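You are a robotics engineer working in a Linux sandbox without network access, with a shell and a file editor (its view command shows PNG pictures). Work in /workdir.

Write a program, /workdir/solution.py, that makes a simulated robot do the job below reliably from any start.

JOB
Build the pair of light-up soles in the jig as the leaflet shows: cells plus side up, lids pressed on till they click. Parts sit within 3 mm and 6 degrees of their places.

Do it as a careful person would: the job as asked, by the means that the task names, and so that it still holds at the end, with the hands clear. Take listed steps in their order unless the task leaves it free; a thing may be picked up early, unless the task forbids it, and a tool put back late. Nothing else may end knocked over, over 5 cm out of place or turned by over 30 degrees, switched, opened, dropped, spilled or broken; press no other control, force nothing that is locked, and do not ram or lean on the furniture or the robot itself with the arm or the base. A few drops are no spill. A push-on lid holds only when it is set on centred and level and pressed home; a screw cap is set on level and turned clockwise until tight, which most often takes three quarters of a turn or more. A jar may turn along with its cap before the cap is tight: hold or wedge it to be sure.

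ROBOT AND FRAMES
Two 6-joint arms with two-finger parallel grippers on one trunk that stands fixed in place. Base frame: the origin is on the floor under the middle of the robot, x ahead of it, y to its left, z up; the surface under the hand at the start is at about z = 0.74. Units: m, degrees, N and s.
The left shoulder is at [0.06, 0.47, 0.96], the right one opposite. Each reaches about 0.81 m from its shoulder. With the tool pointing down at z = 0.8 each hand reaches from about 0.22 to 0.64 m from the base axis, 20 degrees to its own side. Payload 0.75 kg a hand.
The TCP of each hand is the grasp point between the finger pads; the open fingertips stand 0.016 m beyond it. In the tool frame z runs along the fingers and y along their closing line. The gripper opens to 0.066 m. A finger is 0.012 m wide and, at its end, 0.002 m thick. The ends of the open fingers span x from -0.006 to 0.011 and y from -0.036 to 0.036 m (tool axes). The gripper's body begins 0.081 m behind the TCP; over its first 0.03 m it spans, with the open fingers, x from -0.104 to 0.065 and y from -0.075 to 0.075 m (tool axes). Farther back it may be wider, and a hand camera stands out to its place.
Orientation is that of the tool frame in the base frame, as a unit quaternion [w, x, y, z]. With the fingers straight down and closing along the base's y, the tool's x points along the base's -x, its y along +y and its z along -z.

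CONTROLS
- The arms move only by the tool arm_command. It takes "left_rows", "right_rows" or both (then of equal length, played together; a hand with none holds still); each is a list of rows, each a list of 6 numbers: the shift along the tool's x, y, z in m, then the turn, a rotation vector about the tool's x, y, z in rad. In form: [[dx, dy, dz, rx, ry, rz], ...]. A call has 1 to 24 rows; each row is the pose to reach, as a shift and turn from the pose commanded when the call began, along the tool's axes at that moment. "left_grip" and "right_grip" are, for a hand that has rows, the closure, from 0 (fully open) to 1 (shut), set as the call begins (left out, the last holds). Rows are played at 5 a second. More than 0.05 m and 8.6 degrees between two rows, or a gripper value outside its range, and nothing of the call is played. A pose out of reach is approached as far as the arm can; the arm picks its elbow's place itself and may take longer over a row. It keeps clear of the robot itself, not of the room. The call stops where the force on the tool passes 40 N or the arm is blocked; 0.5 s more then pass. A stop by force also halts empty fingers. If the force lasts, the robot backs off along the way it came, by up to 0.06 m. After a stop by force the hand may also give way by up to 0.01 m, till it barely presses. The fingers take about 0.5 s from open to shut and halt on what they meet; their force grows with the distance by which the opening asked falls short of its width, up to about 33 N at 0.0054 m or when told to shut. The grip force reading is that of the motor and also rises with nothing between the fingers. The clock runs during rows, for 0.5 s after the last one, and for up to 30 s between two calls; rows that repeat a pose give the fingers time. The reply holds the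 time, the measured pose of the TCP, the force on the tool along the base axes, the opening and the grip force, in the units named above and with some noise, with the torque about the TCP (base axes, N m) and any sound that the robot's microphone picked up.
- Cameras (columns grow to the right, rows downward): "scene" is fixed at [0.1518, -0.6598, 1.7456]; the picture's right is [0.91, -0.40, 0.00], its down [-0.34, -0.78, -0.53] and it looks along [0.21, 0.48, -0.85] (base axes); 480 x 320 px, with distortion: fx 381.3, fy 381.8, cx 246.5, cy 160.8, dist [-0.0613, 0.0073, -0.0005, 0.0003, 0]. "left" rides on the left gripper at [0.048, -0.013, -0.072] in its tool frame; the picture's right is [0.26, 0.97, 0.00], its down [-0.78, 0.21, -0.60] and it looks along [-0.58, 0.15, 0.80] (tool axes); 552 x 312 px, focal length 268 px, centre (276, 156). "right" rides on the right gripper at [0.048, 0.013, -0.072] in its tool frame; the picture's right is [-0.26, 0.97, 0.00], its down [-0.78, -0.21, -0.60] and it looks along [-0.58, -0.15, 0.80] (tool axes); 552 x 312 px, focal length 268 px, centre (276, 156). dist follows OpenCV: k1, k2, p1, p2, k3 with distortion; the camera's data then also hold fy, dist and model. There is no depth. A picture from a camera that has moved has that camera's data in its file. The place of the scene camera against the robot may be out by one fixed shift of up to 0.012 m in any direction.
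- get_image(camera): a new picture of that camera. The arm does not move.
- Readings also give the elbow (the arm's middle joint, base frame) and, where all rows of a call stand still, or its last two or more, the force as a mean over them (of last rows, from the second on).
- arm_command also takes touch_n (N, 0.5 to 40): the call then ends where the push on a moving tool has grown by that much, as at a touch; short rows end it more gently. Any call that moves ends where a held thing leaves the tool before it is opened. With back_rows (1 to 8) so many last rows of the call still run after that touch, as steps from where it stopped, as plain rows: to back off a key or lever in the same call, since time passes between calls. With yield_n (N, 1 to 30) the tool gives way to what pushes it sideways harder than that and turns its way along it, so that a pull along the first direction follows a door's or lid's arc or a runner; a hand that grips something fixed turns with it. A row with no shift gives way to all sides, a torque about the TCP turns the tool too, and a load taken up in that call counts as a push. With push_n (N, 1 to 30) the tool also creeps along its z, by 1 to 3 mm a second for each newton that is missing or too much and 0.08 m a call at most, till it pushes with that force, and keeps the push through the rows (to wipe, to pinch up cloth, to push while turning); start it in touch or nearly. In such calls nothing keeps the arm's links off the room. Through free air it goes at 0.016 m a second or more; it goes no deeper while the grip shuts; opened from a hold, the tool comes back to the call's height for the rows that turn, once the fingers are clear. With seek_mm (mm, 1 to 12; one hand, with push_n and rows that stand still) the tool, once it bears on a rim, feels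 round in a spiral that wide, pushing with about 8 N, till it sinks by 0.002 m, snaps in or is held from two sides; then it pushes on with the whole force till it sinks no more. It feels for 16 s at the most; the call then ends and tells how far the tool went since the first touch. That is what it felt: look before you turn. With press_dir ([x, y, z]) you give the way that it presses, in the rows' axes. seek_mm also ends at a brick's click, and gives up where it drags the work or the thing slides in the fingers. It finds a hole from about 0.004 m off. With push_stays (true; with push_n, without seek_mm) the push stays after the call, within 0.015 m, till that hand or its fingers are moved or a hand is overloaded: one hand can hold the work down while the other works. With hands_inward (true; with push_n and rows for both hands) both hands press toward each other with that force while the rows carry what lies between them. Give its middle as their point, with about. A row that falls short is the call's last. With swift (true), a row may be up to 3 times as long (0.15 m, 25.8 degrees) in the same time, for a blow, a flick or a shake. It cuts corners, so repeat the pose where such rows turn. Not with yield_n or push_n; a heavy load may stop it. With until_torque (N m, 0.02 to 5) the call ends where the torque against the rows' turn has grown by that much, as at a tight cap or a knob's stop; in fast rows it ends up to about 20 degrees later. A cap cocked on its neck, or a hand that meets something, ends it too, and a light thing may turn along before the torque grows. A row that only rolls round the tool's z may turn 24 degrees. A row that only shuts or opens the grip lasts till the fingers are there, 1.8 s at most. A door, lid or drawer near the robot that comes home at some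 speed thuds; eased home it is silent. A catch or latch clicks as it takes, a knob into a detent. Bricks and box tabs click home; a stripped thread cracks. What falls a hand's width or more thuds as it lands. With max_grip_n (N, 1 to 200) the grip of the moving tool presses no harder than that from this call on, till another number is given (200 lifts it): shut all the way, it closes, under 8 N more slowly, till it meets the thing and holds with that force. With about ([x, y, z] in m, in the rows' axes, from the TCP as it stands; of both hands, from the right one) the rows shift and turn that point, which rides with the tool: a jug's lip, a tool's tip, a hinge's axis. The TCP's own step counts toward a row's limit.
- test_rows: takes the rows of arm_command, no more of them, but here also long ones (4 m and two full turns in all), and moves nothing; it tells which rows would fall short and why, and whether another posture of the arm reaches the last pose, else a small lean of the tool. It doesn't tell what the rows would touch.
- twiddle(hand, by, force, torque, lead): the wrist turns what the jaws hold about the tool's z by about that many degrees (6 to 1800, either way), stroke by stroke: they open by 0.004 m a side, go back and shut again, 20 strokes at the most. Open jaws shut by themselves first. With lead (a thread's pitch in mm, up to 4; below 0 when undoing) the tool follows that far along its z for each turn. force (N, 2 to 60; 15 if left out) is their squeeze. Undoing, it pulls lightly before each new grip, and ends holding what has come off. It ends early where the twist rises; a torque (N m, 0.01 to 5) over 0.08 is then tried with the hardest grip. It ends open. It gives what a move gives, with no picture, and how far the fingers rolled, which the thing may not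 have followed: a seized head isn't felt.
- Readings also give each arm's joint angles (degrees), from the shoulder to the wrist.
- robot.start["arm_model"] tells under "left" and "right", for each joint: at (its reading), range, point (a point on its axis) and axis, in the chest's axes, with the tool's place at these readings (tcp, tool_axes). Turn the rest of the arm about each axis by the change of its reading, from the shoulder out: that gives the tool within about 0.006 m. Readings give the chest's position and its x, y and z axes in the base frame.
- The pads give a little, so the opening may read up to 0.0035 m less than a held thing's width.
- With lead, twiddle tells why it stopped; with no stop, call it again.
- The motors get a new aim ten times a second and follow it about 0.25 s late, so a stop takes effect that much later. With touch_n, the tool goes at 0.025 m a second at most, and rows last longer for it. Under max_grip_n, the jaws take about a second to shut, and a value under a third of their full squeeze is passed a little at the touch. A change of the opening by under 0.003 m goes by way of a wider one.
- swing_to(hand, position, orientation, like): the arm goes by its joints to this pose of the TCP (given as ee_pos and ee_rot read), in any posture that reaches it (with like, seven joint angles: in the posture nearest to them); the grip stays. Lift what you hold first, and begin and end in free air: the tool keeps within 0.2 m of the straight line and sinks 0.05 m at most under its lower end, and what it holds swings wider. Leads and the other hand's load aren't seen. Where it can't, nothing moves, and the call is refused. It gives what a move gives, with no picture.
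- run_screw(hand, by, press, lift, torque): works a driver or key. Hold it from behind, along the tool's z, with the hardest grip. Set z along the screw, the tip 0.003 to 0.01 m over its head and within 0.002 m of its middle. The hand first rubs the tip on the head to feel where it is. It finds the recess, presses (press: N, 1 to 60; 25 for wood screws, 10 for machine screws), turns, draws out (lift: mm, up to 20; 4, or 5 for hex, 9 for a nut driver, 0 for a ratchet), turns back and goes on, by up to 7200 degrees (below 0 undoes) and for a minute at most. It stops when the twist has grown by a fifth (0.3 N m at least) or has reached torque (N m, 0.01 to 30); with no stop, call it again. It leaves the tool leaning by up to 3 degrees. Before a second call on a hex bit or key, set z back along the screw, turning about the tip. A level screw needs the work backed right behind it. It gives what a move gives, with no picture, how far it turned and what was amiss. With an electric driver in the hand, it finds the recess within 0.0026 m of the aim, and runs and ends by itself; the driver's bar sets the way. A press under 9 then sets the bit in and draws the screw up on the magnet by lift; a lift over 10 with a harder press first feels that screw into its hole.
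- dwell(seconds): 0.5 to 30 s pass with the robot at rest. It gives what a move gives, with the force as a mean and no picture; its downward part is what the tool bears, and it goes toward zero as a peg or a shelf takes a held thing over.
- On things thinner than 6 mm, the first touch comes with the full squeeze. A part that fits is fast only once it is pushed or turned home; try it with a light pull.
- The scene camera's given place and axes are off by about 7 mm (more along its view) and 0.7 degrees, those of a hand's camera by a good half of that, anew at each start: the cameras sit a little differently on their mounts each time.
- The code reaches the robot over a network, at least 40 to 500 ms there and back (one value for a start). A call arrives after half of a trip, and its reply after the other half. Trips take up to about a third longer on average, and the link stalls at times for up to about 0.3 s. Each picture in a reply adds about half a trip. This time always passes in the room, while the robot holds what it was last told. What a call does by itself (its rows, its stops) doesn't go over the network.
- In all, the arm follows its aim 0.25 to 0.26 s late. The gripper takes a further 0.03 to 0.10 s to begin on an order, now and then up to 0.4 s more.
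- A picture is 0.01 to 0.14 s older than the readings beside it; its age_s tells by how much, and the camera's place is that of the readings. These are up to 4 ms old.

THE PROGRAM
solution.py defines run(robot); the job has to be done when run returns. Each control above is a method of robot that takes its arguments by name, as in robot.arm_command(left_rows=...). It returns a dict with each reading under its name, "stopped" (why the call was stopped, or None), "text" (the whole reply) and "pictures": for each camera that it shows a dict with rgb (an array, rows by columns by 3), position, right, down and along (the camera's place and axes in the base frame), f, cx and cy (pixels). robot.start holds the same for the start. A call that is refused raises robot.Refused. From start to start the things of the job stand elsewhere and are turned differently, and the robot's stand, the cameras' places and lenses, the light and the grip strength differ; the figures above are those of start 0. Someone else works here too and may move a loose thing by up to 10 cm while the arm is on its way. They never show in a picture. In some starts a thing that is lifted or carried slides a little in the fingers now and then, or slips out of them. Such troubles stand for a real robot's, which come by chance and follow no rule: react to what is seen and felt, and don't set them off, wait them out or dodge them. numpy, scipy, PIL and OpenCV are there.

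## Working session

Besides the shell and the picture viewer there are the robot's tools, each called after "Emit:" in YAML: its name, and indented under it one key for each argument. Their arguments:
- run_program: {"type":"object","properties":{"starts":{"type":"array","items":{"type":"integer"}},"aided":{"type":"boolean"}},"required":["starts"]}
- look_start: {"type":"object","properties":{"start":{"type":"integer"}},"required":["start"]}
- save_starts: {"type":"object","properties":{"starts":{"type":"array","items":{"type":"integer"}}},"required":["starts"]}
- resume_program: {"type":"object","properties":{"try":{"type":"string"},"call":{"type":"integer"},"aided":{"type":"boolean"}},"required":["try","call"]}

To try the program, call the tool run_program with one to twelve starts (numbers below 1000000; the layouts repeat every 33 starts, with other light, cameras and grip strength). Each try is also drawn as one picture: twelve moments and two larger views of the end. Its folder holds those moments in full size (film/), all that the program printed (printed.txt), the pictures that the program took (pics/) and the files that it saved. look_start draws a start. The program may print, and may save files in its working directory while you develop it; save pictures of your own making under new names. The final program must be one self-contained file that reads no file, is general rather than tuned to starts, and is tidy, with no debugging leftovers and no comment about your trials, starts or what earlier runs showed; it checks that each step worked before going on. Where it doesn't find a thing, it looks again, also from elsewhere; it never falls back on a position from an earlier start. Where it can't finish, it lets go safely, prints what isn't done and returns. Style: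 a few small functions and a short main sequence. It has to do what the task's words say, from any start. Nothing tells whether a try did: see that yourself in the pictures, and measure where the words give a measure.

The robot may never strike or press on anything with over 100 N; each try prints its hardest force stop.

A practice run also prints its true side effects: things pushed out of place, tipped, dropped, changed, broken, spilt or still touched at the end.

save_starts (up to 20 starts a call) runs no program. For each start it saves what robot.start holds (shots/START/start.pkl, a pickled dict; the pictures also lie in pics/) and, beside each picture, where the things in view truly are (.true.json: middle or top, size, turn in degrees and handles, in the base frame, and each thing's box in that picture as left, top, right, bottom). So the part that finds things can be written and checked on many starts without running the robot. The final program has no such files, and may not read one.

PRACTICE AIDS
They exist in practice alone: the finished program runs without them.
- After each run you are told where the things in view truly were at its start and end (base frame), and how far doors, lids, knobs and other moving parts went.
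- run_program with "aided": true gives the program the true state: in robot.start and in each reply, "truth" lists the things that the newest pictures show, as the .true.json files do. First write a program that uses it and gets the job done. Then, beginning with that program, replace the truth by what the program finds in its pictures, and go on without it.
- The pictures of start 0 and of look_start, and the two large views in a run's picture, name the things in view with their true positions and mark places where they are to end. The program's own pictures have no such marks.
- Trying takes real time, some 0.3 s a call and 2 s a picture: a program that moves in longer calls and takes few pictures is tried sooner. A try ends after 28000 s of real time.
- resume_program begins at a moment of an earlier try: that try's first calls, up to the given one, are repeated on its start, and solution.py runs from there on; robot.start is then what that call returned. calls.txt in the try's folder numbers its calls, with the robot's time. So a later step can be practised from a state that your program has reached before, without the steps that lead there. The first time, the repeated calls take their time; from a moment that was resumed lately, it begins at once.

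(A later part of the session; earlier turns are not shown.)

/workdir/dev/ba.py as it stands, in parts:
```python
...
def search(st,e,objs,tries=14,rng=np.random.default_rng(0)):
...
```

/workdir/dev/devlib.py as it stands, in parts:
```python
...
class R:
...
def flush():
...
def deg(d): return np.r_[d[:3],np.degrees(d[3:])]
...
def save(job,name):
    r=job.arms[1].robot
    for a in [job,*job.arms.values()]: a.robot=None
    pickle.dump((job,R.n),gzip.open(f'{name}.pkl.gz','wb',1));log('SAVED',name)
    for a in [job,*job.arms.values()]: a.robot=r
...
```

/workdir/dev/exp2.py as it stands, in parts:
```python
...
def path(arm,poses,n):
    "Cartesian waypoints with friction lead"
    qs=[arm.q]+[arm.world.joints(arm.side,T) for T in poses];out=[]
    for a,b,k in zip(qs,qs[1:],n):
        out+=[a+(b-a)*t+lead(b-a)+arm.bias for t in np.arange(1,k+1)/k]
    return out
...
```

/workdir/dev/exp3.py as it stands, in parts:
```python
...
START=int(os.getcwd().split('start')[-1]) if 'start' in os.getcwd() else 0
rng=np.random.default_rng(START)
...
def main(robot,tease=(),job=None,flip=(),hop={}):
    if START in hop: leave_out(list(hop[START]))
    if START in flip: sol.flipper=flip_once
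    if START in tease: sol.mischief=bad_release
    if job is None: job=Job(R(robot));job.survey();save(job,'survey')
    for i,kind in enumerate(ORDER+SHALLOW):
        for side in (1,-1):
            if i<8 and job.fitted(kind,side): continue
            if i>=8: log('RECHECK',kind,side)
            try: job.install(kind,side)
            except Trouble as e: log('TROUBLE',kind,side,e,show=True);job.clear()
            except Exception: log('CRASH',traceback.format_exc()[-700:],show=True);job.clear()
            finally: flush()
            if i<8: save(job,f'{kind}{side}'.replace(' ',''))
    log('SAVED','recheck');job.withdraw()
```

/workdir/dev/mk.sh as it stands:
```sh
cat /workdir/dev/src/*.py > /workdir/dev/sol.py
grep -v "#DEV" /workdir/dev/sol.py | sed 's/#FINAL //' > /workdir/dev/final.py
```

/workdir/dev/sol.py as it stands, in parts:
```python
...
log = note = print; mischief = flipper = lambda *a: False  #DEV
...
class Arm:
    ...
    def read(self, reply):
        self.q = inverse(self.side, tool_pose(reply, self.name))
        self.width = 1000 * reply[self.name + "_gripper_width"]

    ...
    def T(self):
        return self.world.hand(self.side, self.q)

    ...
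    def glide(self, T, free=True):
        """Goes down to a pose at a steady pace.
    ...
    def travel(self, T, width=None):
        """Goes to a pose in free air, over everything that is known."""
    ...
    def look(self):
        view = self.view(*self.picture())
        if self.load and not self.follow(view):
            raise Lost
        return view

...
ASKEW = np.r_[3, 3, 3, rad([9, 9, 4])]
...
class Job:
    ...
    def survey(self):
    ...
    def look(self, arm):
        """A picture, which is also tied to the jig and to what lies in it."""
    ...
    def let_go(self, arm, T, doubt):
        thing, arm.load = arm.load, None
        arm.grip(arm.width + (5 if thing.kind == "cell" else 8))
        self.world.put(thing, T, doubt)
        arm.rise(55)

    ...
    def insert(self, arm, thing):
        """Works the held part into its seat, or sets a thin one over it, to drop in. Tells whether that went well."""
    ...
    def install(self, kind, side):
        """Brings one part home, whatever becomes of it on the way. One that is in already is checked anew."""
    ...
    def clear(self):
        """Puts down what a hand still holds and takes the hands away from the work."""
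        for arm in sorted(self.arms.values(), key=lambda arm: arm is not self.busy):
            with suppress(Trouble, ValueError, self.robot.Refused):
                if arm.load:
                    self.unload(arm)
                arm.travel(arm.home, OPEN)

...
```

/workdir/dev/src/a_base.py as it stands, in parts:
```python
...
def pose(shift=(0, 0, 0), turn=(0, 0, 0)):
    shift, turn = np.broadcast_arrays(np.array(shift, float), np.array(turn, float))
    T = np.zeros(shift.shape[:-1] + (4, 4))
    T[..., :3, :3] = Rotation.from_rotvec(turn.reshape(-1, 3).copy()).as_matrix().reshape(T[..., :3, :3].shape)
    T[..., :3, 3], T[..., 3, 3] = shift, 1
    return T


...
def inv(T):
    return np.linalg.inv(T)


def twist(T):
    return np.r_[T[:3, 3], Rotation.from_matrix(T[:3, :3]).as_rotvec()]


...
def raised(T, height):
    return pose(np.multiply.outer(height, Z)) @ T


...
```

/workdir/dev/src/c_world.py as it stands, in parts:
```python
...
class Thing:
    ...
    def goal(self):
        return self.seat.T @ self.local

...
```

```bash
cd /workdir; cat dev/src/d_plan.py dev/src/e_arm.py
```

```text
# ---------------------------------------------------------------- room to move, grasps and routes

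CELL = 2.5
GRID = np.stack(np.meshgrid(np.arange(0, 1000, CELL), np.arange(-850, 850, CELL), indexing="ij"), -1)
STAND_FRONT, STAND_TOP = 185, 835
DOWN = spin(Y, np.pi)
BODY = np.array([(x, y, z) for x in (-104, -50, 0, 65) for y in (-75, 0, 75) for z in (-81, -125)] +
                [(x, y, z) for x in (30, 66) for y in (-35, 35) for z in (-62,)] +
                [(x, y, z) for x in (-50, 50) for y in (-50, 50) for z in (-200,)], float)
# Balls (x, y, z, radius) around the hand, which the robot keeps off the edge (x, z) of its own stand.
BULK = np.array([(3, 28, -80, 67), (3, -28, -80, 67), (0, 26, -19, 50), (0, -26, -19, 50), (-69, 0, -163, 89)], float)
STAND_EDGE = (150, 817)
FINGER_SKIN = np.array([(8, 0, 16), (-2, 0, 16), (8, 3, 15), (-2, 3, 15), (11, 8, 3), (-7, 8, 3), (14, 15, -12),
                        (-12, 15, -12), (24, 27, -36), (-20, 27, -36), (24, 4, -36), (-20, 4, -36)], float)
# How far below a part's top the fingertips go.
DEPTHS = {"outsole": 7.5, "midsole": 6.5, "toe cushion": 5, "ball cushion": 5, "shank": 3.5, "heel light": 6,
          "cell": 4.2, "lid": 3.8}
# By how many degrees a part is tipped to go in, and the directions of the corners that may go first.
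LEADS = {"outsole": (6, [270, 85]), "midsole": (6, [270, 85]), "ball cushion": (10, [60, 140, 240, 320]),
         "toe cushion": (10, [90, 220, 340]), "heel light": (8, [45, 135, 225, 315]), "lid": (12, range(0, 360, 15))}
Grasp = namedtuple("Grasp", "T width opening cost")
Leg = namedtuple("Leg", "side grasp target last")


def chords(kind, side):
    """Lines along which the fingers can close on a part: (cost, middle, span), with points as complex numbers."""
    shape = SHAPES[side][kind]
    edge = np.isin(shape.group, (0, 2) if "sole" in kind else (0,))
    points, outward = shape.points[edge, :2] @ [1, 1j], shape.normals[edge, :2] @ [1, 1j]
    i, j = np.triu_indices(len(points), 1)
    span, middle = points[i] - points[j], (points[i] + points[j]) / 2
    slant = np.maximum(abs(np.angle(outward[i] / span)), abs(np.angle(-outward[j] / span)))
    wall = abs(span) < 13
    outer = (shape.group[edge][i] == 0) & (shape.group[edge][j] == 0)
    cost = (slant / rad(14)) ** 2 + (abs(middle) / 0.8 / shape.radius) ** 2 + 0.8 * wall + (abs(span) - 61).clip(0) / 3
    cost += 2 * (kind == "heel light") * (abs(span) > 40)
    cost += ("sole" not in kind) * (slant > rad(5)) * (2 + slant / rad(4))
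    square = (slant < rad(13 if "sole" in kind else 16.5)) & (wall | outer) & (abs(span) < OPEN - 3)
    found, apart = [], 0.24 if "sole" in kind else 0.1
    for k in sorted(np.flatnonzero(square), key=cost.__getitem__):
        if all(abs(middle[k] - m) > 22 or abs(np.sin(np.angle(span[k] / s))) > apart for _, m, s in found):
            found.append((cost[k], middle[k], span[k]))
    return found


def hands_at(point, angles):
    """Poses with the fingertips at a point, closing along these angles and leaning about that line, with costs."""
    angle, flip, lean = (a.ravel() for a in np.meshgrid(angles, (0, 180), np.r_[-48:-30:3, -30:31:6, 33:49:3]))
    turns = spin(Z, angle + rad(flip - 90)) @ spin(Y, rad(lean)) @ DOWN
    a, b = np.moveaxis(carry(turns, FINGER_EDGE[1:3] * [1, 0, 1]), 1, 0)
    touch = a + np.clip(0.5 + (lean[:, None] - 6) / 50, 0.15, 0.85) * (b - a)
    touch[:, 2] = np.minimum(a[:, 2], b[:, 2])
    return pose(point - touch) @ turns, ((lean - 6) / 22) ** 2


@cache
def grasps(kind, side):
    """All the ways to hold a part, in its frame, as one Grasp of arrays."""
    found = []
    for cost, middle, span in chords(kind, side):
        width = abs(span)
        shallow = kind == "midsole" and width < 13
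        z = SHAPES[side][kind].height - (4.6 if shallow else DEPTHS[kind])
        found += [(T, width, min(OPEN, width + 14), cost + 1.5 * shallow + lean * (1 + 2 * shallow))
                  for T, lean in zip(*hands_at(np.array([middle.real, middle.imag, z]), [np.angle(span)]))]
    return Grasp(*map(np.array, zip(*found)))


def leads(thing):
    return [np.array([np.cos(a) * thing.side, np.sin(a), 0]) for a in rad(LEADS[thing.kind][1])]


def tipped(thing, way):
    """A part's pose against home, with the corner that lies this way in its place and the rest tipped up."""
    rim = at_height(thing.shape.rim * (0.8 if thing.kind == "lid" else 1), 0)
    corner = rim[np.argmax(rim @ way)]
    return pose(corner) @ spin(np.cross(Z, way), rad(LEADS[thing.kind][0])) @ pose(-corner)


def skin(width):
    half = FINGER_SKIN + np.multiply.outer(width, Y / 2)[..., None, :]
    return np.concatenate([half, half * [1, -1, 1]], -2)


def lookup(grid, points):
    at = np.clip(np.round((points[..., :2] - GRID[0, 0]) / CELL), 0, np.array(grid.shape) - 1).astype(int)
    return grid[at[..., 0], at[..., 1]]


def area(T, *curves):
    mask = np.zeros(GRID.shape[:2], np.uint8)
    for curve in curves:
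        at = (carry(T, curve)[:, :2] - GRID[0, 0]) / CELL
        cv2.fillPoly(mask, [np.int32(at[:, ::-1].round())], 1)
    return mask > 0


def footprint(thing, margin=0.0):
    return area(thing.T, *(at_height(grown(thing.shape.rim, margin), z) for z in (0, thing.shape.height)))


def disc(radius):
    return cv2.getStructuringElement(cv2.MORPH_ELLIPSE, (2 * int(radius / CELL) + 1,) * 2)


class Room:
    """Heights of what the hand must stay above, and where the mat is free."""

    def __init__(self, world):
        self.world = world
        self.mat = np.zeros(GRID.shape[:2], bool)
        self.fixed = np.where(GRID[..., 0] > 610, 1010.0, TABLE + 40)

    def note(self, view):
        points = carry(inv(view.camera), at_height(GRID.reshape(-1, 2), TABLE))
        self.mat |= (view.shows(view.pixels(points), ~view.mat) & (points[:, 2] > 50)).reshape(self.mat.shape)

    def settle(self, jig):
        """Whatever is neither mat nor a part, beside or behind the jig, counts as tall."""
        for thing in self.world.things:
            self.mat |= footprint(thing, 20)
        self.mat = cv2.morphologyEx(np.uint8(self.mat), cv2.MORPH_CLOSE, disc(25)) > 0
        beyond = GRID[..., 0] - jig.T[0, 3]
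        depth = cv2.distanceTransform(np.uint8(~self.mat & (beyond > 130)), cv2.DIST_L2, 3) * CELL
        self.fixed = TABLE + np.where(depth > 0, np.minimum(70 + 1.8 * depth, 275), 0)

    def heights(self, skip=None):
        """Two maps: a close one for the fingers and a wide one for the rest of the hand."""
        close = np.where(GRID[..., 0] < STAND_FRONT, STAND_TOP, self.fixed).astype(np.float32)
        for thing in self.world.things:
            if thing is not skip:
                close = np.where(footprint(thing, 1), np.maximum(close, np.float32(thing.top[2])), close)
        for rest in self.world.all("cell rest"):
            post = area(rest.T, at_height(circle(10), 0))
            close[post] = close[post].clip(TABLE + REST_HEIGHT)
        return close, cv2.dilate(close, disc(8))

    def free_spots(self, thing, room=14):
        """Poses in which a part can be put down with room around it: on the mat, or resting level on the work."""
        free = self.mat & (self.fixed <= TABLE) & (GRID[..., 0] > STAND_FRONT)
        ground = np.where(free, TABLE, 2000).astype(np.float32)
        for t in sorted(self.world.things, key=lambda t: t.top[2]):
            if t.kind == "jig" or t.seat and "sole" in t.kind:
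                ground[footprint(t)] = t.top[2]
                ground[area(t.T, *(at_height(grown(hole, -1.5), 0) for hole in t.shape.holes))] -= 5
            elif t is not thing:
                ground[footprint(t)] = 2000
        x, y, yaw = np.mgrid[220:700:20, -440:441:25, 0:360:360 if thing.kind in ROUND else 20].reshape(3, -1)
        spots = pose(np.c_[x, y, 0 * x], np.outer(rad(yaw), Z))
        inner = at_height(np.r_[thing.shape.rim[::4], thing.shape.rim[::6] / 2], 0)
        z = lookup(cv2.dilate(ground, disc(room)), carry(spots, inner)).max(1)
        spots, z = spots[z < 2000], z[z < 2000]
        borne = lookup(ground, carry(spots, at_height(thing.shape.rim, 0))) > z[:, None] - 1
        reach = thing.shape.rim @ circle(8)[::2].T
        firm = np.all([(borne & (r > 0.3 * r.max())).any(1) for r in reach.T], axis=0)
        return raised(spots, z)[firm if "sole" in thing.kind else borne.all(1)]


def clearance(heights, T, points):
    points = carry(T, points)
    return (points[..., 2] - lookup(heights, points)).min(-1)


def strain(world, side, heights, T, width, sink=1.5):
    """How awkward hand poses are, with the way down to them; infinite where they can't be taken.

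    The fingers may lie up to `sink` too low, for a part that drops the last of its way.
    """
    margin = np.minimum(joint_margin(world.joints(side, T)), joint_margin(world.joints(side, raised(T, 45))))
    cost, reached = np.full(margin.shape, np.inf), margin > 0
    T, width, margin = T[reached], np.broadcast_to(width, margin.shape)[reached], margin[reached]
    low, body = -clearance(heights[0], T, skin(width)), clearance(heights[1], T, BODY)
    stand = (norm((carry(T, BULK[:, :3])[..., ::2] - STAND_EDGE).clip(0), axis=-1) - BULK[:, 3]).min(-1)
    cramped = 0.8 * np.exp(-margin / rad(8)) + 4 * np.exp(-margin / rad(1.7))
    tight = low.clip(0) / 8 + (7 - body).clip(0) / 2 + ((16 - stand).clip(0) / 10) ** 2
    cost[reached] = np.where((body > 0) & (low < sink), cramped + tight, np.inf)
    return cost


def doubts(thing, side, T):
    """What grasps cost more for being like those that have come to nothing."""
    return sum(np.exp(-2 * norm((T - leg.grasp.T)[..., :3, :3], axis=(-2, -1)))
               for leg in thing.tried if leg.side == side)


def route(room, thing, goal):
    """The first leg of the cheapest way to get a part to its goal: straight there, or with a stop on the mat.

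    A part that lies askew always stops on the mat.
    """
    world, heights, options = room.world, room.heights(thing), grasps(thing.kind, thing.side)
    goals, count = thing.alike(goal), len(options.cost)

    def costs_at(poses, widths, sink):
        return np.hstack([options.cost + doubts(thing, side, options.T)
                          + strain(world, side, heights, poses[:, None] @ options.T, widths, sink) for side in (1, -1)])

    def leg(k, spot=None):
        target = goals[ends[:, k].argmin()] if spot is None else spot
        return Leg(1 if k < count else -1, Grasp(*(field[k % count] for field in options)), target, spot is None)

    def at_spots(costs, spots, breadth):
        best = np.array([k for half in (0, count) for k in half + np.argsort(costs[half:half + count])[:breadth]])
        table = np.full((len(best), len(spots)), np.inf)
        for row, cost, (side, grasp, _, _) in zip(table, costs[best], map(leg, best)):
            near = (norm(spots[:, :3, 3] - shoulder(side), axis=1) < 830) & (cost < np.inf)
            row[near] = cost + 0.5 * strain(world, side, heights, spots[near] @ grasp.T, grasp.opening)
        return table.min(0), best[table.argmin(0)]

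    sink = DEPTHS[thing.kind] + 8 * (thing.kind in ("cell", "heel light"))
    starts = costs_at(thing.T[None], options.opening, 1.5 + thing.askew * DEPTHS[thing.kind] / 3)[0]
    ends = costs_at(goals, options.width + 4, sink)
    if "cushion" in thing.kind:
        tips = goal @ np.array([tipped(thing, way) for way in leads(thing)])
        ends = np.minimum(ends, 3 + costs_at(tips, options.width + 4, sink).min(0))
    direct = 0.3 * starts + ends.min(0) + 1000 * thing.askew
    cheapest, first_leg = direct.min(), leg(direct.argmin())
    route.legs = [first_leg]  #DEV
    for enough, space, breadth in ((2.5, 14, 12), (7, 8, 70)):
        spots = room.free_spots(thing, space) if cheapest > enough else []
        if len(spots):
            first, givers = at_spots(0.4 * starts, spots, breadth)
            second, _ = at_spots(1.3 * ends.min(0), spots, breadth)
            costs = 2.6 - space / 10 + first + second + 0.5 * (spots[:, 2, 3] > TABLE + 1)
            costs += norm(spots[:, :2, 3] - goal[:2, 3], axis=1) / 2000
            costs += 3 * (norm(spots[:, :2, 3] - thing.T[:2, 3], axis=1) < 10)
            if costs.min() < cheapest:
                cheapest, first_leg = costs.min(), leg(givers[costs.argmin()], spots[costs.argmin()])
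    route.why = cheapest, starts.min(), ends.min()  #DEV
    if cheapest == np.inf:
        raise Trouble(f"the {thing.kind} is out of reach")
    return first_leg


def somersault(room, cell):
    """The leg that takes a cell with the hand leaning one way and stands it on edge with it leaning the other."""
    heights, spots, found = room.heights(cell), room.free_spots(cell, 40), []
    spots = spots[spots[:, 2, 3] < TABLE + 1][::5] @ spin(Z, yaw_of(cell.T))
    for grasp in (Grasp(*fields) for fields in zip(*grasps("cell", 1)) if abs(fields[0][2, 0]) > 0.55):
        upright = raised(spots @ spin(grasp.T[:3, 1], -rad(84) * np.sign(grasp.T[2, 0])), cell.shape.radius - 1.5)
        for side in (1, -1):
            cost = grasp.cost + doubts(cell, side, grasp.T)
            cost += strain(room.world, side, heights, (cell.T @ grasp.T)[None], grasp.opening)[0]
            if cost < np.inf:
                costs = cost + strain(room.world, side, heights, upright @ grasp.T, grasp.opening)
                found.append((costs.min(), Leg(side, grasp, upright[costs.argmin()], False)))
    cost, leg = min(found, key=lambda f: f[0], default=(np.inf, None))
    if cost == np.inf:
        raise Trouble("the cell can't be turned plus side up")
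    return leg


# ---------------------------------------------------------------- moving an arm

# A joint comes to rest this far past its command under the arm's weight, and this far short of it by friction.
SAG, SAG_PER_MM = rad([0, 0.5, -0.15, -0.1, 0.1, 0.1]), rad([0, 0.2, -0.1, 0, 0.05, 0]) / 150
FRICTION = rad([0.05, 0.9, 0.45, 0.45, 0.5, 0.25])
CRUISE = TABLE + 70
SLIP = np.r_[0.3, 0.2, 0.3, rad([0.8, 1.5, 0.5])]
log = note = print; mischief = flipper = lambda *a: False  #DEV


def between(q0, q1, step):
    """Even steps of the joints, none of which takes the hand farther than a row may."""
    T = forward(1, np.linspace(q0, q1, 13))
    moves = np.array([twist(inv(a) @ b) for a, b in zip(T, T[1:])])
    count = 12 * max(norm(moves[:, :3], axis=1).max() / step, norm(moves[:, 3:], axis=1).max() / 0.13)
    return list(np.linspace(q0, q1, int(count) + 2)[1:])


def cut_short(reply):
    return reply["stopped"] or "short" in reply["text"]


class Arm:
    def __init__(self, robot, room, side):
        self.robot, self.room, self.world, self.side = robot, room, room.world, side
        self.name = "left" if side > 0 else "right"
        self.mount, self.load, self.hold, self.grasped = given_mount(side), None, None, None
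        self.read(robot.start)
        self.aim, self.first, self.bias = self.q, self.q, np.zeros(6)
        self.home = pose((320, 470 * side, 930)) @ DOWN

    def read(self, reply):
        self.q = inverse(self.side, tool_pose(reply, self.name))
        self.width = 1000 * reply[self.name + "_gripper_width"]

    @property
    def T(self):
        return self.world.hand(self.side, self.q)

    def hear(self, reply):
        for line in reply["text"].splitlines():
            if line.startswith("heard") and any(sound in line for sound in ("snap", "click", "pop")):
                self.world.click = "pop" not in line
        return reply

    def lead(self, start, goal):
        """What to add to the joints' command so that they come to rest at the goal."""
        reach = norm((forward(self.side, goal)[:3, 3] - shoulder(self.side))[:2])
        return FRICTION * np.tanh((goal - start) / rad(0.3)) - SAG - SAG_PER_MM * max(reach - 450, -100) + self.bias

    def rows(self, path):
        moves = inv(forward(self.side, self.aim)) @ forward(self.side, np.array(path))
        return np.array([twist(T) for T in moves]) * np.r_[[0.001] * 3, 1, 1, 1]

    def meets_itself(self, T):
        """Whether the robot's own body bars the way to a pose nearby."""
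        return "body" in self.robot.test_rows(**{self.name + "_rows": self.rows([self.joints(T)]).tolist()})["text"]

    def play(self, stops, width=None, **options):
        """Sends the joints through these stops, the fingers going to `width` first. Returns the last reply."""
        stops = list(np.clip(stops, *ENDS))
        path = [q for a, b in zip([self.aim] + stops, stops) for q in between(a, b, 32 if self.load else 46)]
        if width is not None:
            options[self.name + "_grip"] = float(1 - np.clip(width / OPEN, 0, 1))
        while path:
            rows = self.rows(path[:24])
            count = np.argmax(np.r_[norm(rows[:, 3:], axis=1), 9] > 1.6)
            options[self.name + "_rows"] = rows[:count].tolist()
            reply = self.hear(self.robot.arm_command(**options))
            self.read(reply)
            self.aim, path = path[count - 1], path[count:]
            if cut_short(reply):
                self.aim = self.q
                if self.load and "left the tool" in reply["text"]:
                    raise Lost
                break
        return reply

    def grip(self, width, force=200):
        """Moves the fingers, with the joints' command eased so that the hand neither creeps on nor presses."""
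        for _ in range(2):
            eased = (self.aim + self.q + self.lead(self.q, self.q)) / 2
            if not self.play([eased] * 3, width, max_grip_n=force)["stopped"]:
                break

    def empty(self):
        self.read(self.hear(self.robot.dwell(seconds=0.5)))
        return self.width < 1.2

    def within_reach(self, T):
        """The pose, leant outward about the fingertips as far as the shoulder and the elbow need it."""
        tips = carry(T, 16 * Z[None])[0]
        axis = np.cross(tips - shoulder(self.side), Z)
        poses = pose(tips) @ spin(axis / norm(axis), rad(np.arange(0, 15, 0.5))) @ pose(-tips) @ T
        q = self.world.joints(self.side, poses)
        return poses[np.argmax(np.minimum(HIGH[1] - q[:, 1], q[:, 2] - LOW[2] + rad(3)).clip(max=0))]

    def joints(self, T):
        """The joints for a pose near the present one."""
        return self.q + (self.world.joints(self.side, self.within_reach(T)) - self.q + np.pi) % (2 * np.pi) - np.pi

    def glide(self, T, free=True):
        """Goes down to a pose at a steady pace.

        In free air a small miss is the joints' lag, and a large one means that the robot has cut a command short.
        """
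        goal, length = self.joints(T), norm((T - self.T)[:3, 3])
        if length > 90:
            raise Lost
        stops = np.linspace(self.q, goal, int(length / 5) + 2)[1:] + self.lead(self.q, goal)
        change = goal - self.q  #DEV
        reply = self.play(list(stops) + [stops[-1]] * 2)
        note('glide', self.side, free, goal, change, self.aim, self.q, self.load and self.load.kind)  #DEV
        miss, free = (self.T - self.world.hand(self.side, goal))[:3, 3], free and not cut_short(reply)
        if free and norm(miss) > 11:
            log('RESYNC', miss)  #DEV
            self.aim = inverse(self.side, pose(miss) @ forward(self.side, self.aim))
        elif free:
            self.bias = np.clip(self.bias + (0.5 if length > 20 else 0.2) * (goal - self.q), -rad(1.2), rad(1.2))

    def trace(self, poses, rows):
        """Goes through poses in so many rows each."""
        stops = [self.q] + [self.joints(T) for T in poses]
        return self.play([q + self.lead(a, b) for a, b, n in zip(stops, stops[1:], rows)
                          for q in np.linspace(a, b, n + 1)[1:]])

    def rise(self, height):
        """Goes straight up, the first bit slowly."""
        goals = [self.joints(T) for T in raised(self.T, np.minimum([2, 6, 14, 30, height, height], height))]
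        self.play(goals + self.lead(self.q, goals[-1]))

    def lowest(self):
        """Points of the fingers and their load, in the hand's frame."""
        return np.vstack([skin(self.width)] + ([carry(self.hold, self.load.shape.hull)] if self.load else []))

    def room_to_sink(self):
        """The load's height above home when the fingertips come to bear on its seat."""
        return max(0, self.load.seat.top[2] - carry(self.load.goal @ inv(self.hold), skin(self.width))[:, 2].min())

    def travel(self, T, width=None):
        """Goes to a pose in free air, over everything that is known."""
        heights, points = self.room.heights(self.load)[1], self.lowest()
        climb = CRUISE - 10 - carry(self.T, points)[:, 2].min()
        if climb > 8:
            self.rise(climb + 10)
        ends = np.array([self.T, T := self.within_reach(T)])
        above = [list(self.world.joints(self.side, raised(ends, height))) for height in (40, 90)]
        outward = (ends[:, :3, 3] - shoulder(self.side)) * [1, 1, 0]
        inward = [list(self.world.joints(self.side, pose(60 * Z - share * outward) @ ends)) for share in (0.15, 0.4)]
        goal, home = self.world.joints(self.side, np.array([T, self.home]))

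        def room_along(stops):
            path = np.array([q for a, b in zip([self.q] + stops, stops) for q in between(a, b, 25)])
            hands = self.world.hand(self.side, path)
            room = np.minimum(clearance(heights, hands, points), clearance(heights, hands, BODY))
            return min(room[:-1].min(initial=22), 22) - 100 * (joint_margin(path).min() < -0.02)

        ways = [[]] + above + inward + [[above[0][0], home, above[0][1]]]
        stops = max((way + [goal] for way in ways), key=room_along)
        stops[-1] = goal + self.lead(([self.q] + stops)[-2], goal)
        self.play(stops + stops[-1:], width)

    def picture(self):
        """A picture taken with the hand at rest, and the joints then."""
        for _ in range(4):
            before, picture = self.T, self.hear(self.robot.get_image(camera=self.name))["pictures"][self.name]
            self.q = inverse(self.side, picture_pose(picture) @ inv(given_mount(self.side)))
            if norm((self.T - before)[:3, 3]) > 0.7: log('moving', norm((self.T - before)[:3, 3]))  #DEV
            if norm((self.T - before)[:3, 3]) < 1.5:
                break
        return picture, self.q

    def view(self, picture, q):
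        view = View(picture, self.mount, self.width)
        self.world.begin(view, self, q)
        return view

    def look(self):
        view = self.view(*self.picture())
        if self.load and not self.follow(view):
            raise Lost
        return view

    def follow(self, view):
        """Finds how the load sits in the fingers now. A slip is believed only if it fits clearly better."""
        about, fits = adjoint(inv(self.grasped) @ pose(13 * Z)), []
        looks = [(view, self.mount, view.fingers)]
        for scale, doubt, wider in ((1, 0, ()), (5, 0.12, (7,)), (12, 0.18, (16, 11, 7))):
            spread = about @ np.diag((scale * SLIP) ** 2) @ about.T
            d, _, share, _ = fit(looks, self.load.shape, self.grasped, spread, None, IN_AIR, wider + (4, 2.5, 2))
            fits.append((share - doubt, scale, d))
        share, scale, d = max(fits, key=lambda f: f[0])
        log('follow', scale, np.array([100 * f[0] for f in fits]), deg(inv(about) @ d))  #DEV
        note('follow', self.load.kind, self.load.side, self.mount, self.width, self.grasped, view.hand, truth_of(self.load))  #DEV
        if share < 0.4:
            return False
        self.hold = self.grasped @ untwist(d)
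        if scale > 1:
            self.grasped = self.hold
        return True

    def viewpoint(self, point, distance, slant=0.0, others=()):
        """The handiest pose that shows a point at about this slant, from another side than the other views do.

        Returns it with its cost.
        """
        heading = np.arctan2(*(point - shoulder(self.side))[1::-1])
        aside, lean, roll, farther = np.mgrid[-30:31:30, -24:49:12, 0:360:30, 0:3].reshape(4, -1)
        turns = spin(Z, heading + rad(aside)) @ spin(Y, -rad(lean)) @ DOWN @ spin(Z, rad(roll))
        aimed = pose(carry(self.mount, np.outer(distance * 1.25 ** farther, (0, -0.15, 1))))
        T = pose(point) @ turns @ inv(aimed)

        def slants(cameras):
            rays = point - cameras[..., :3, 3]
            return rays[..., :2] / norm(rays, axis=-1, keepdims=True)

        costs = strain(self.world, self.side, self.room.heights(), T, OPEN, -35) + 2 * farther
        costs += (3 + 20 * slant) * (norm(slants(T @ self.mount), axis=1) - slant) ** 2
        costs += 0.25 * norm(self.world.joints(self.side, T) - self.q, axis=1)
        for view in others:
            costs += 3 * np.exp(-(norm(slants(T @ self.mount) - slants(view.camera), axis=1) / 0.6) ** 2)
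        return T[costs.argmin()], costs.min()
```

View /workdir/runs/030_start133/film.png

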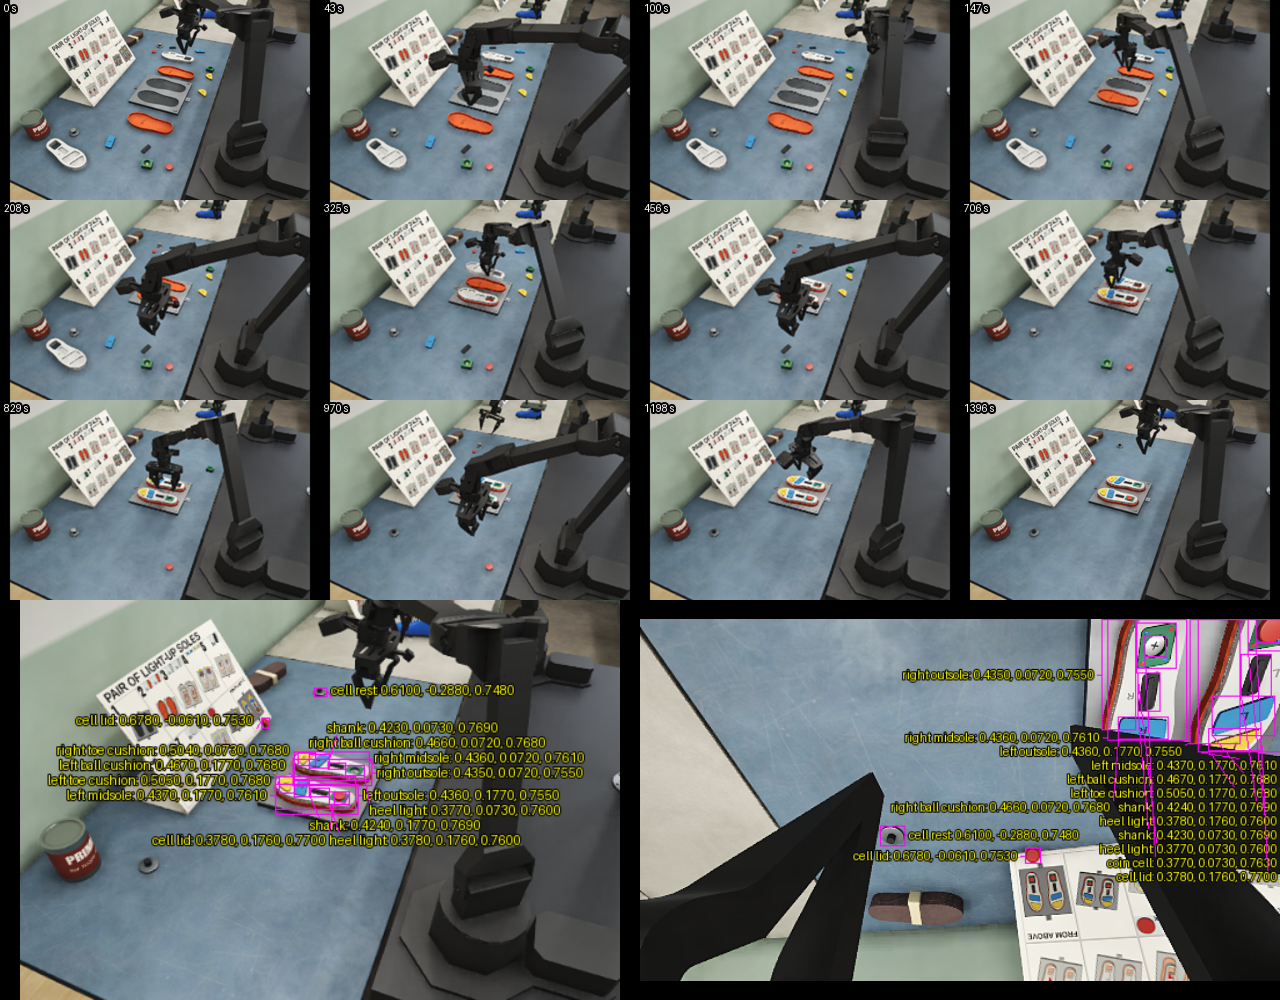

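```bash
cd /workdir; cat dev/devlib.py; ls runs/029_start68/ov | head -5; ls runs/029_start68/ov | wc -l; for d in runs/*/; do [ -d $d/pics ] && echo $d $(ls $d/pics | wc -l); done | head -30; cat dev/sm.py; cat dev/lg.py; cat dev/ov.py; head -30 dev/t19.py
```

```text
"""Development wrapper: logging, overlays, checkpoints."""
import sys,pickle,time,os,gzip
sys.path.insert(0,'/workdir/dev')
import sol
from sol import *
np.set_printoptions(precision=1,suppress=True,linewidth=200)
cv2.setNumThreads(1)
LOG=None
def log(*a,show=False):
    global LOG
    if LOG is None: LOG=open('log.txt','a')
    s=' '.join(f'{x:.2f}' if isinstance(x,float) else str(x) for x in a)
    LOG.write(f'[{R.n} {R.t:.0f}] '+s+'\n');LOG.flush()
    if show: print(s)
class R:
    n=0;t=0;truth={};pic=0;last=None
    def __init__(s,robot): s.r=robot;s.start=robot.start;s.Refused=robot.Refused;s.note(robot.start)
    def note(s,o):
        R.t=o.get('time',R.t) or R.t
        if o.get('truth'): R.truth=o['truth']
    def __getattr__(s,k):
        def f(**a):
            o=getattr(s.r,k)(**a);R.n+=1;s.note(o)
            if k=='get_image' and 'heard' in o['text']: log('REPLY pic',o['text'][-60:])
            if k!='get_image':
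                odd=[l for l in o['text'].split('\n') if l and not l.startswith(('time','left_','right_','chest')) and 'joints allow' not in l and 'every row is' not in l and not l.startswith('stop')]
                if o['stopped'] or odd: log('REPLY',o['stopped'],odd)
            return o
        return f
def draw(v,shape,M,im,col):
    P=carry(M,shape.points[shape.group!=1][::2]);P=P[P[:,2]>20]
    for p in v.pixels(P)*2+0.5:
        if abs(p).max()<3000: cv2.circle(im,tuple((p*16).astype(int)),11,col,-1,cv2.LINE_AA,4)
def flush():
    if R.last is None: return
    v,w,n,load,hold=R.last;R.last=None
    if getattr(v,'notes',''): log('pic',n,v.notes)
    im=cv2.resize(np.uint8(v.rgb.clip(0,255))[...,::-1],None,fx=2,fy=2,interpolation=cv2.INTER_CUBIC)
    for t in w.things:
        if t is not v.arm.load: draw(v,t.shape,inv(v.camera)@t.T,im,(0,255,0) if t in getattr(v,'seen',[]) else (255,0,255))
    if v.arm.load: draw(v,v.arm.load.shape,inv(v.arm.mount)@v.arm.hold,im,(0,255,255))
    im=im[::-1,::-1].copy();cv2.putText(im,str(n),(5,25),0,.9,(0,255,255),2)
    os.makedirs('ov',exist_ok=True);cv2.imwrite(f'ov/{n}.jpg',im,[1,88])
def wrap(cls,name,after=None,before=None):
    f=getattr(cls,name)
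    def g(s,*a,**k):
        if before: before(s,*a,**k)
        o=f(s,*a,**k)
        if after: after(o,s,*a,**k)
        return o
    setattr(cls,name,g)
def _begin(o,w,v,arm,q): R.last=(v,w,v.n,arm.load,arm.hold)
_pic=Arm.picture
def picture(s):
    flush();p,q=_pic(s);p['n']=R.n;return p,q
Arm.picture=picture
wrap(View,'__init__',lambda o,v,p,*a:setattr(v,'n',p.get('n',0)))
wrap(World,'begin',_begin,lambda *a:flush())
wrap(Arm,'play',before=lambda *a,**k:flush())
def _obs(o,w,v,t,*a,**k):
    if o: v.seen=getattr(v,'seen',[])+[t]
wrap(World,'observe',_obs)
def deg(d): return np.r_[d[:3],np.degrees(d[3:])]
def werr(A,B): return np.r_[A[:3,3]-B[:3,3],np.degrees(twist(A@inv(B))[3:])]
wrap(Arm,'glide',lambda o,a,T,*x,**k:log('glide',T[:3,3],'err',werr(a.T,T)))
wrap(Arm,'travel',lambda o,a,T,*x,**k:log('travel',a.name,T[:3,3],'err',werr(a.T,T)))
def truth_of(t):
    c=[o for o in R.truth if {'lid':'cell lid','cell':'coin cell'}.get(t.kind,t.kind) in o['name'] and (t.kind not in HANDED or o['name'].startswith('left' if t.side>0 else 'right'))]
    if not c: return None
    at=t.goal if t.seat else t.T
    o=min(c,key=lambda o:norm(np.array(o['centre'][:2])*1000-at[:2,3]));return '<%d %d z%d-%d yaw%d tilt%d>'%(round(o['centre'][0]*1000),round(o['centre'][1]*1000),*np.round(np.array(o['foot_top_z'])*1000-740),o['yaw'],o['tilt'])
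def save(job,name):
    r=job.arms[1].robot
    for a in [job,*job.arms.values()]: a.robot=None
    pickle.dump((job,R.n),gzip.open(f'{name}.pkl.gz','wb',1));log('SAVED',name)
    for a in [job,*job.arms.values()]: a.robot=r
def restore(path,robot=None):
    job,R.n=pickle.load(gzip.open(path,'rb'))
    for a in [job,*job.arms.values()]: a.robot=robot
    return job
sol.log=log
sol.deg=deg;sol.truth_of=truth_of;sol.werr=werr
def note(*a): pickle.dump((R.n,)+a,open('notes.pkl','ab'))
sol.note=note
def pic_of(d,n):
    import glob,json
    calls=[int(l.split()[0]) for l in open(d+'/calls.txt') if 'get_image' in l]
    files=sorted((f for f in glob.glob(d+'/pics/*.png') if int(os.path.basename(f).split('_')[0])>0),key=lambda f:int(os.path.basename(f).split('_')[0]))
    f=files[calls.index(n)];p=json.load(open(f[:-3]+'json'));p['rgb']=cv2.imread(f)[...,::-1];p['n']=n
    side=1 if 'left' in f else -1
    return side,p,inverse(side,picture_pose(p)@inv(given_mount(side)))
101.jpg
103.jpg
106.jpg
108.jpg
11.jpg
275
import sys,glob,re
for d in sorted(glob.glob(f'/workdir/runs/{sys.argv[1]}_start*'),key=lambda d:int(d.split('start')[-1])):
    out=[];cur=[];snaps=0
    for l in open(d+'/log.txt'):
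        m=re.match(r'\[(\d+) \d+\] (\w+)(.*)',l)
        if not m: continue
        k=m[2]
        if k=='SURVEY': sv=m[3].strip()+'@'+m[1]
        if k=='REPLY' and 'every row' in l: pass
        elif k=='REPLY' and 'snap' in l: snaps+=1
        elif k=='REPLY': cur.append('slip' if 'left the tool' in l else 'short' if 'short' in l else 'STOP' if 'force' in l or 'block' in l else 'heard' if 'heard' in l else 'R?')
        elif k in('LOST','BARRED','RESYNC','NUDGE','TROUBLE','CRASH','TURN'): cur.append(k[0]+k[1:3].lower())
        elif k=='TRIAL' and ' no ' in l: cur.append('no')
        elif k=='SAVED':
            if cur: out.append(f'{m[3].strip()}@{m[1]}:'+','.join(f'{c}{cur.count(c)}' if cur.count(c)>1 else c for c in dict.fromkeys(cur)))
            cur=[]
    print(d.split('_')[-1],sv,'snaps',snaps,' '.join(out))
import sys,re
run=sys.argv[1];a=int(sys.argv[2]) if len(sys.argv)>2 else 0;b=int(sys.argv[3]) if len(sys.argv)>3 else 99999
keys=sys.argv[4] if len(sys.argv)>4 else 'LEG|TRIAL|TEASE|inspect|NUDGE|LOST|TROUBLE|CRASH|REPLY'
import glob
for l in open(glob.glob(f'/workdir/runs/{run}')[0]+'/log.txt'):
    m=re.match(r'\[(\d+) \d+\] (\w+)(.*)',l)
    if not m or 'every row' in l or not a<=int(m[1])<=b or not re.fullmatch(keys,m[2]): continue
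    s=re.sub(r' +',' ',m[3]).replace('[ ','[').replace(' ]',']').replace('. ',' ').replace(' tilt',' t').replace(' yaw',' y').replace(' cushion','').replace('heel light','heel')
    if m[2]=='inspect':
        sh=re.search(r'\[(.*?)\]',s);v=[float(x) for x in sh[1].split()];k=max(range(len(v)),key=v.__getitem__)
        s=s[:sh.start()]+f'{v[0]}/{v[k]}'+s[sh.end():]
    if m[2]=='LEG': s=re.sub(r'\.\d+','',s)
    print(m[1],m[2]+s[:170])
import sys,cv2,numpy as np,glob,os
# ov.py RUN cols scale n1 n2 ... (or a-b)
d=glob.glob(f'/workdir/runs/{sys.argv[1]}')[0];cols=int(sys.argv[2]);sc=float(sys.argv[3]);have=sorted(int(os.path.basename(f)[:-4]) for f in glob.glob(d+'/ov/*.jpg'));N=[]
for a in sys.argv[4:]:
    lo,hi=(a.split('-')*2)[:2];N+=[n for n in have if int(lo)<=n<=int(hi)]
L=[cv2.resize(cv2.imread(f'{d}/ov/{n}.jpg'),None,fx=sc,fy=sc,interpolation=cv2.INTER_AREA) for n in N];print(N)
while len(L)%cols:L.append(L[0]*0)
cv2.imwrite('/workdir/v/a.png',np.vstack([np.hstack(L[i:i+cols]) for i in range(0,len(L),cols)]))
import sys,glob,re;sys.path.insert(0,'/workdir/dev')
from devlib import *
tr=pickle.load(open('dev/truth.pkl','rb'))
A=np.array([o['centre'][:2] for k in tr for o in tr[k] if any(s in o['name'] for s in('sole','cushion','shank','heel','cell'))])*1000
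ims=[]
for d in sorted(glob.glob('runs/019_start*')):
    job=restore(d+'/survey.pkl.gz');w=job.world;cov=np.zeros(GRID.shape[:2]);end=int(re.search(r'\[(\d+) \d+\] SURVEY',open(d+'/log.txt').read())[1]);N=0
    for n in [int(l.split()[0]) for l in open(d+'/calls.txt') if 'get_image' in l]:
        if n>end: break
        side,p,q=pic_of(d,n);arm=job.arms[side];arm.width=66;v=arm.view(p,q);R.last=None
        P=carry(inv(v.camera),at_height(GRID.reshape(-1,2),TABLE));ok=v.shows(v.pixels(P),v.fingers)&(P[:,2]>50)&(norm(GRID.reshape(-1,2)-v.camera[:2,3],axis=1)<1.5*(v.camera[2,3]-740))
        cov+=cv2.erode(np.uint8(ok.reshape(cov.shape)),disc(25));N+=1
    im=np.repeat(np.uint8(np.minimum(cov,3)*70)[...,None],3,2)
    for a in A: im[int(a[0]/CELL),int((a[1]+850)/CELL)]=(0,0,255)
    im=cv2.dilate(im,np.ones((2,2)))[::-1,::-1][70:350,80:600].copy();cv2.putText(im,d[9:]+' %d'%N,(5,20),0,.6,(0,255,0),2);ims.append(im)
cv2.imwrite('v/a.png',np.vstack([np.hstack(ims[i:i+3]) for i in range(0,12,3)]))
```

```bash
cd /workdir; ls runs | sed 's/_.*//' | uniq -c | tail -16 | tr '\n' ' '; echo; python3 - <<'E'
import glob,re,collections
import numpy as np
cnt=collections.Counter();N=0;S=collections.defaultdict(list)
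for f in sorted(glob.glob('runs/0[12]*_start*/log.txt')):
    if int(f[5:8])<16: continue
    L=open(f).read().split('\n');N+=1;kind=None
    for i,l in enumerate(L):
        m=re.search(r'\] LEG ([a-z ]+?) -?1',l)
        if m: kind=m[1]
        if 'left the tool' in l:
            nxt=[re.search(r'<.*>',x)[0] for x in L[i:i+120] if re.search(r'\] (inspect|LOST)',x) and '<' in x][:2]
            cnt[kind]+=1
            if any(int(re.search(r'tilt(\d+)',x)[1])>25 for x in nxt) or kind=='lid': print(f[5:-8],kind,nxt)
        m=re.search(r'inspect (shank|toe cushion|ball cushion) \[(.*?)\].*proud (\S+) <.*z(\d+)-(\d+).*tilt(\d+)',l)
        if m and int(f[5:8])>=22 and m[3]!='None':
            v=np.array(m[2].split(),float);S[m[1],int(m[6])<3 and int(m[4])<26].append((v[0],v.max(),float(m[3]),int(m[6])))
print(N,cnt)
for k,v in S.items():
    v=np.array(v);print(k,len(v),np.percentile(v[:,1],[0,5,25,50]).round(1))
    if not k[1]: print(v.tolist())
E
```

```text
      1 021      12 022      12 023      12 024       8 025      12 026      12 027       1 028      12 029      12 030       1 fake1       1 fake12       1 fake20       1 fake21       1 fake23       1 fake5 
022_start11 heel light ['<506 -331 z16-19 yaw-63 tilt0>', '<360 -422 z0-3 yaw-175 tilt180>']
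022_start11 cell ['<376 77 z21-24 yaw-44 tilt180>', '<361 -419 z0-3 yaw-175 tilt180>']
022_start11 cell ['<361 -419 z0-3 yaw-175 tilt180>', '<361 -419 z0-3 yaw-175 tilt180>']
023_start26 lid ['<375 28 z25-35 yaw25 tilt0>', '<609 -37 z0-9 yaw-15 tilt0>']
024_start46 ball cushion ['<437 -36 z4-68 yaw-118 tilt102>', '<440 -36 z4-68 yaw-113 tilt92>']
024_start46 cell ['<425 29 z21-24 yaw-70 tilt0>', '<589 -303 z0-3 yaw-44 tilt180>']
024_start46 cell ['<592 -303 z0-3 yaw-39 tilt180>', '<591 -305 z0-3 yaw-41 tilt180>']
024_start46 cell ['<305 -419 z0-3 yaw58 tilt180>', '<305 -419 z0-3 yaw58 tilt180>']
92 Counter({'cell': 12, 'midsole': 7, 'rest': 3, 'outsole': 2, 'heel light': 1, 'lid': 1, 'ball cushion': 1})
('ball cushion', True) 140 [8.  8.8 9.2 9.4]
('toe cushion', True) 140 [7.9 9.1 9.3 9.5]
('shank', True) 140 [8.8 9.2 9.6 9.7]
('toe cushion', False) 14 [8.4 8.7 9.  9.2]
[[9.3, 9.3, 5.22, 8.0], [9.5, 9.5, 3.93, 9.0], [7.3, 8.9, 6.22, 8.0], [9.3, 9.3, 6.33, 8.0], [8.0, 8.4, 4.48, 6.0], [9.5, 9.5, 4.64, 6.0], [9.2, 9.2, 6.03, 9.0], [9.4, 9.4, 4.93, 7.0], [9.5, 9.5, 4.26, 6.0], [9.3, 9.3, 4.06, 5.0], [7.1, 9.0, 6.17, 14.0], [6.5, 9.0, 6.47, 10.0], [6.6, 9.1, 5.9, 10.0], [6.6, 9.1, 5.02, 8.0]]
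('ball cushion', False) 4 [7.4 7.5 7.9 8.7]
[[9.6, 9.6, 4.41, 5.0], [6.1, 7.4, 4.56, 11.0], [3.8, 8.1, 16.11, 17.0], [9.3, 9.3, 4.66, 5.0]]
('shank', False) 11 [6.9 7.2 7.7 8. ]
[[8.3, 8.3, 3.73, 9.0], [7.6, 7.6, 3.73, 9.0], [8.2, 8.2, 3.78, 9.0], [8.0, 8.0, 3.59, 9.0], [7.4, 8.0, 5.42, 29.0], [8.2, 8.2, 3.67, 10.0], [8.1, 8.1, 3.21, 9.0], [7.8, 7.8, 3.72, 9.0], [6.9, 6.9, 1.88, 11.0], [6.7, 7.4, 6.25, 28.0], [7.0, 7.9, 3.36, 28.0]]
```

```bash
cd /workdir; cat > dev/exp6.py <<'E'
from exp3 import *
def off_release(job,arm,thing):
    if thing.kind!='shank' or getattr(thing,'teased',0): return False
    thing.teased=1;a=rng.choice([0,np.pi,0,np.pi,0.8,2.3,-0.8,-2.3,1.57,-1.57])+rng.normal(0,.15);r=rng.uniform(2.3,4.5)
    G=thing.goal@pose((r*np.cos(a),r*np.sin(a),0),rng.normal(0,.04)*Z)
    arm.travel(raised(G,thing.depth+50)@inv(arm.hold))
    for h in(22,0):
        job.look(arm);arm.glide(raised(G,thing.depth+h)@inv(arm.hold),free=h>0)
    job.look(arm);log('TEASE',thing.kind,deg(twist(inv(thing.goal)@arm.T@arm.hold)))
    job.let_go(arm,thing.goal,ASKEW);return True
def shanks(robot):
    sol.mischief=off_release
    job=Job(R(robot));job.survey();save(job,'survey')
    for i,kind in enumerate(('outsole','midsole','shank','shank')):
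        for side in (1,-1):
            if i==3: log('RECHECK',kind,side)
            try: job.install(kind,side)
            except Trouble as e: log('TROUBLE',kind,side,e,show=True);job.clear()
            except Exception: log('CRASH',traceback.format_exc()[-700:],show=True);job.clear()
            finally: flush()
            if i<3: save(job,f'{kind}{side}'.replace(' ',''))
    log('SAVED','recheck');job.clear()
E
cat > solution.py <<'E'
import sys; sys.path.insert(0,'/workdir/dev')
from exp6 import *
def run(robot):
    main(robot) if START in (133,142) else shanks(robot)
E
df -h /workdir | tail -1; rm -rf runs/00*/ov runs/01*/ov runs/00*/*.pkl.gz runs/01*/*.pkl.gz; du -sh runs; sh dev/mk.sh
```

```text
/dev/vda        252G  4.1G   78G   6% /
1.9G	runs
```

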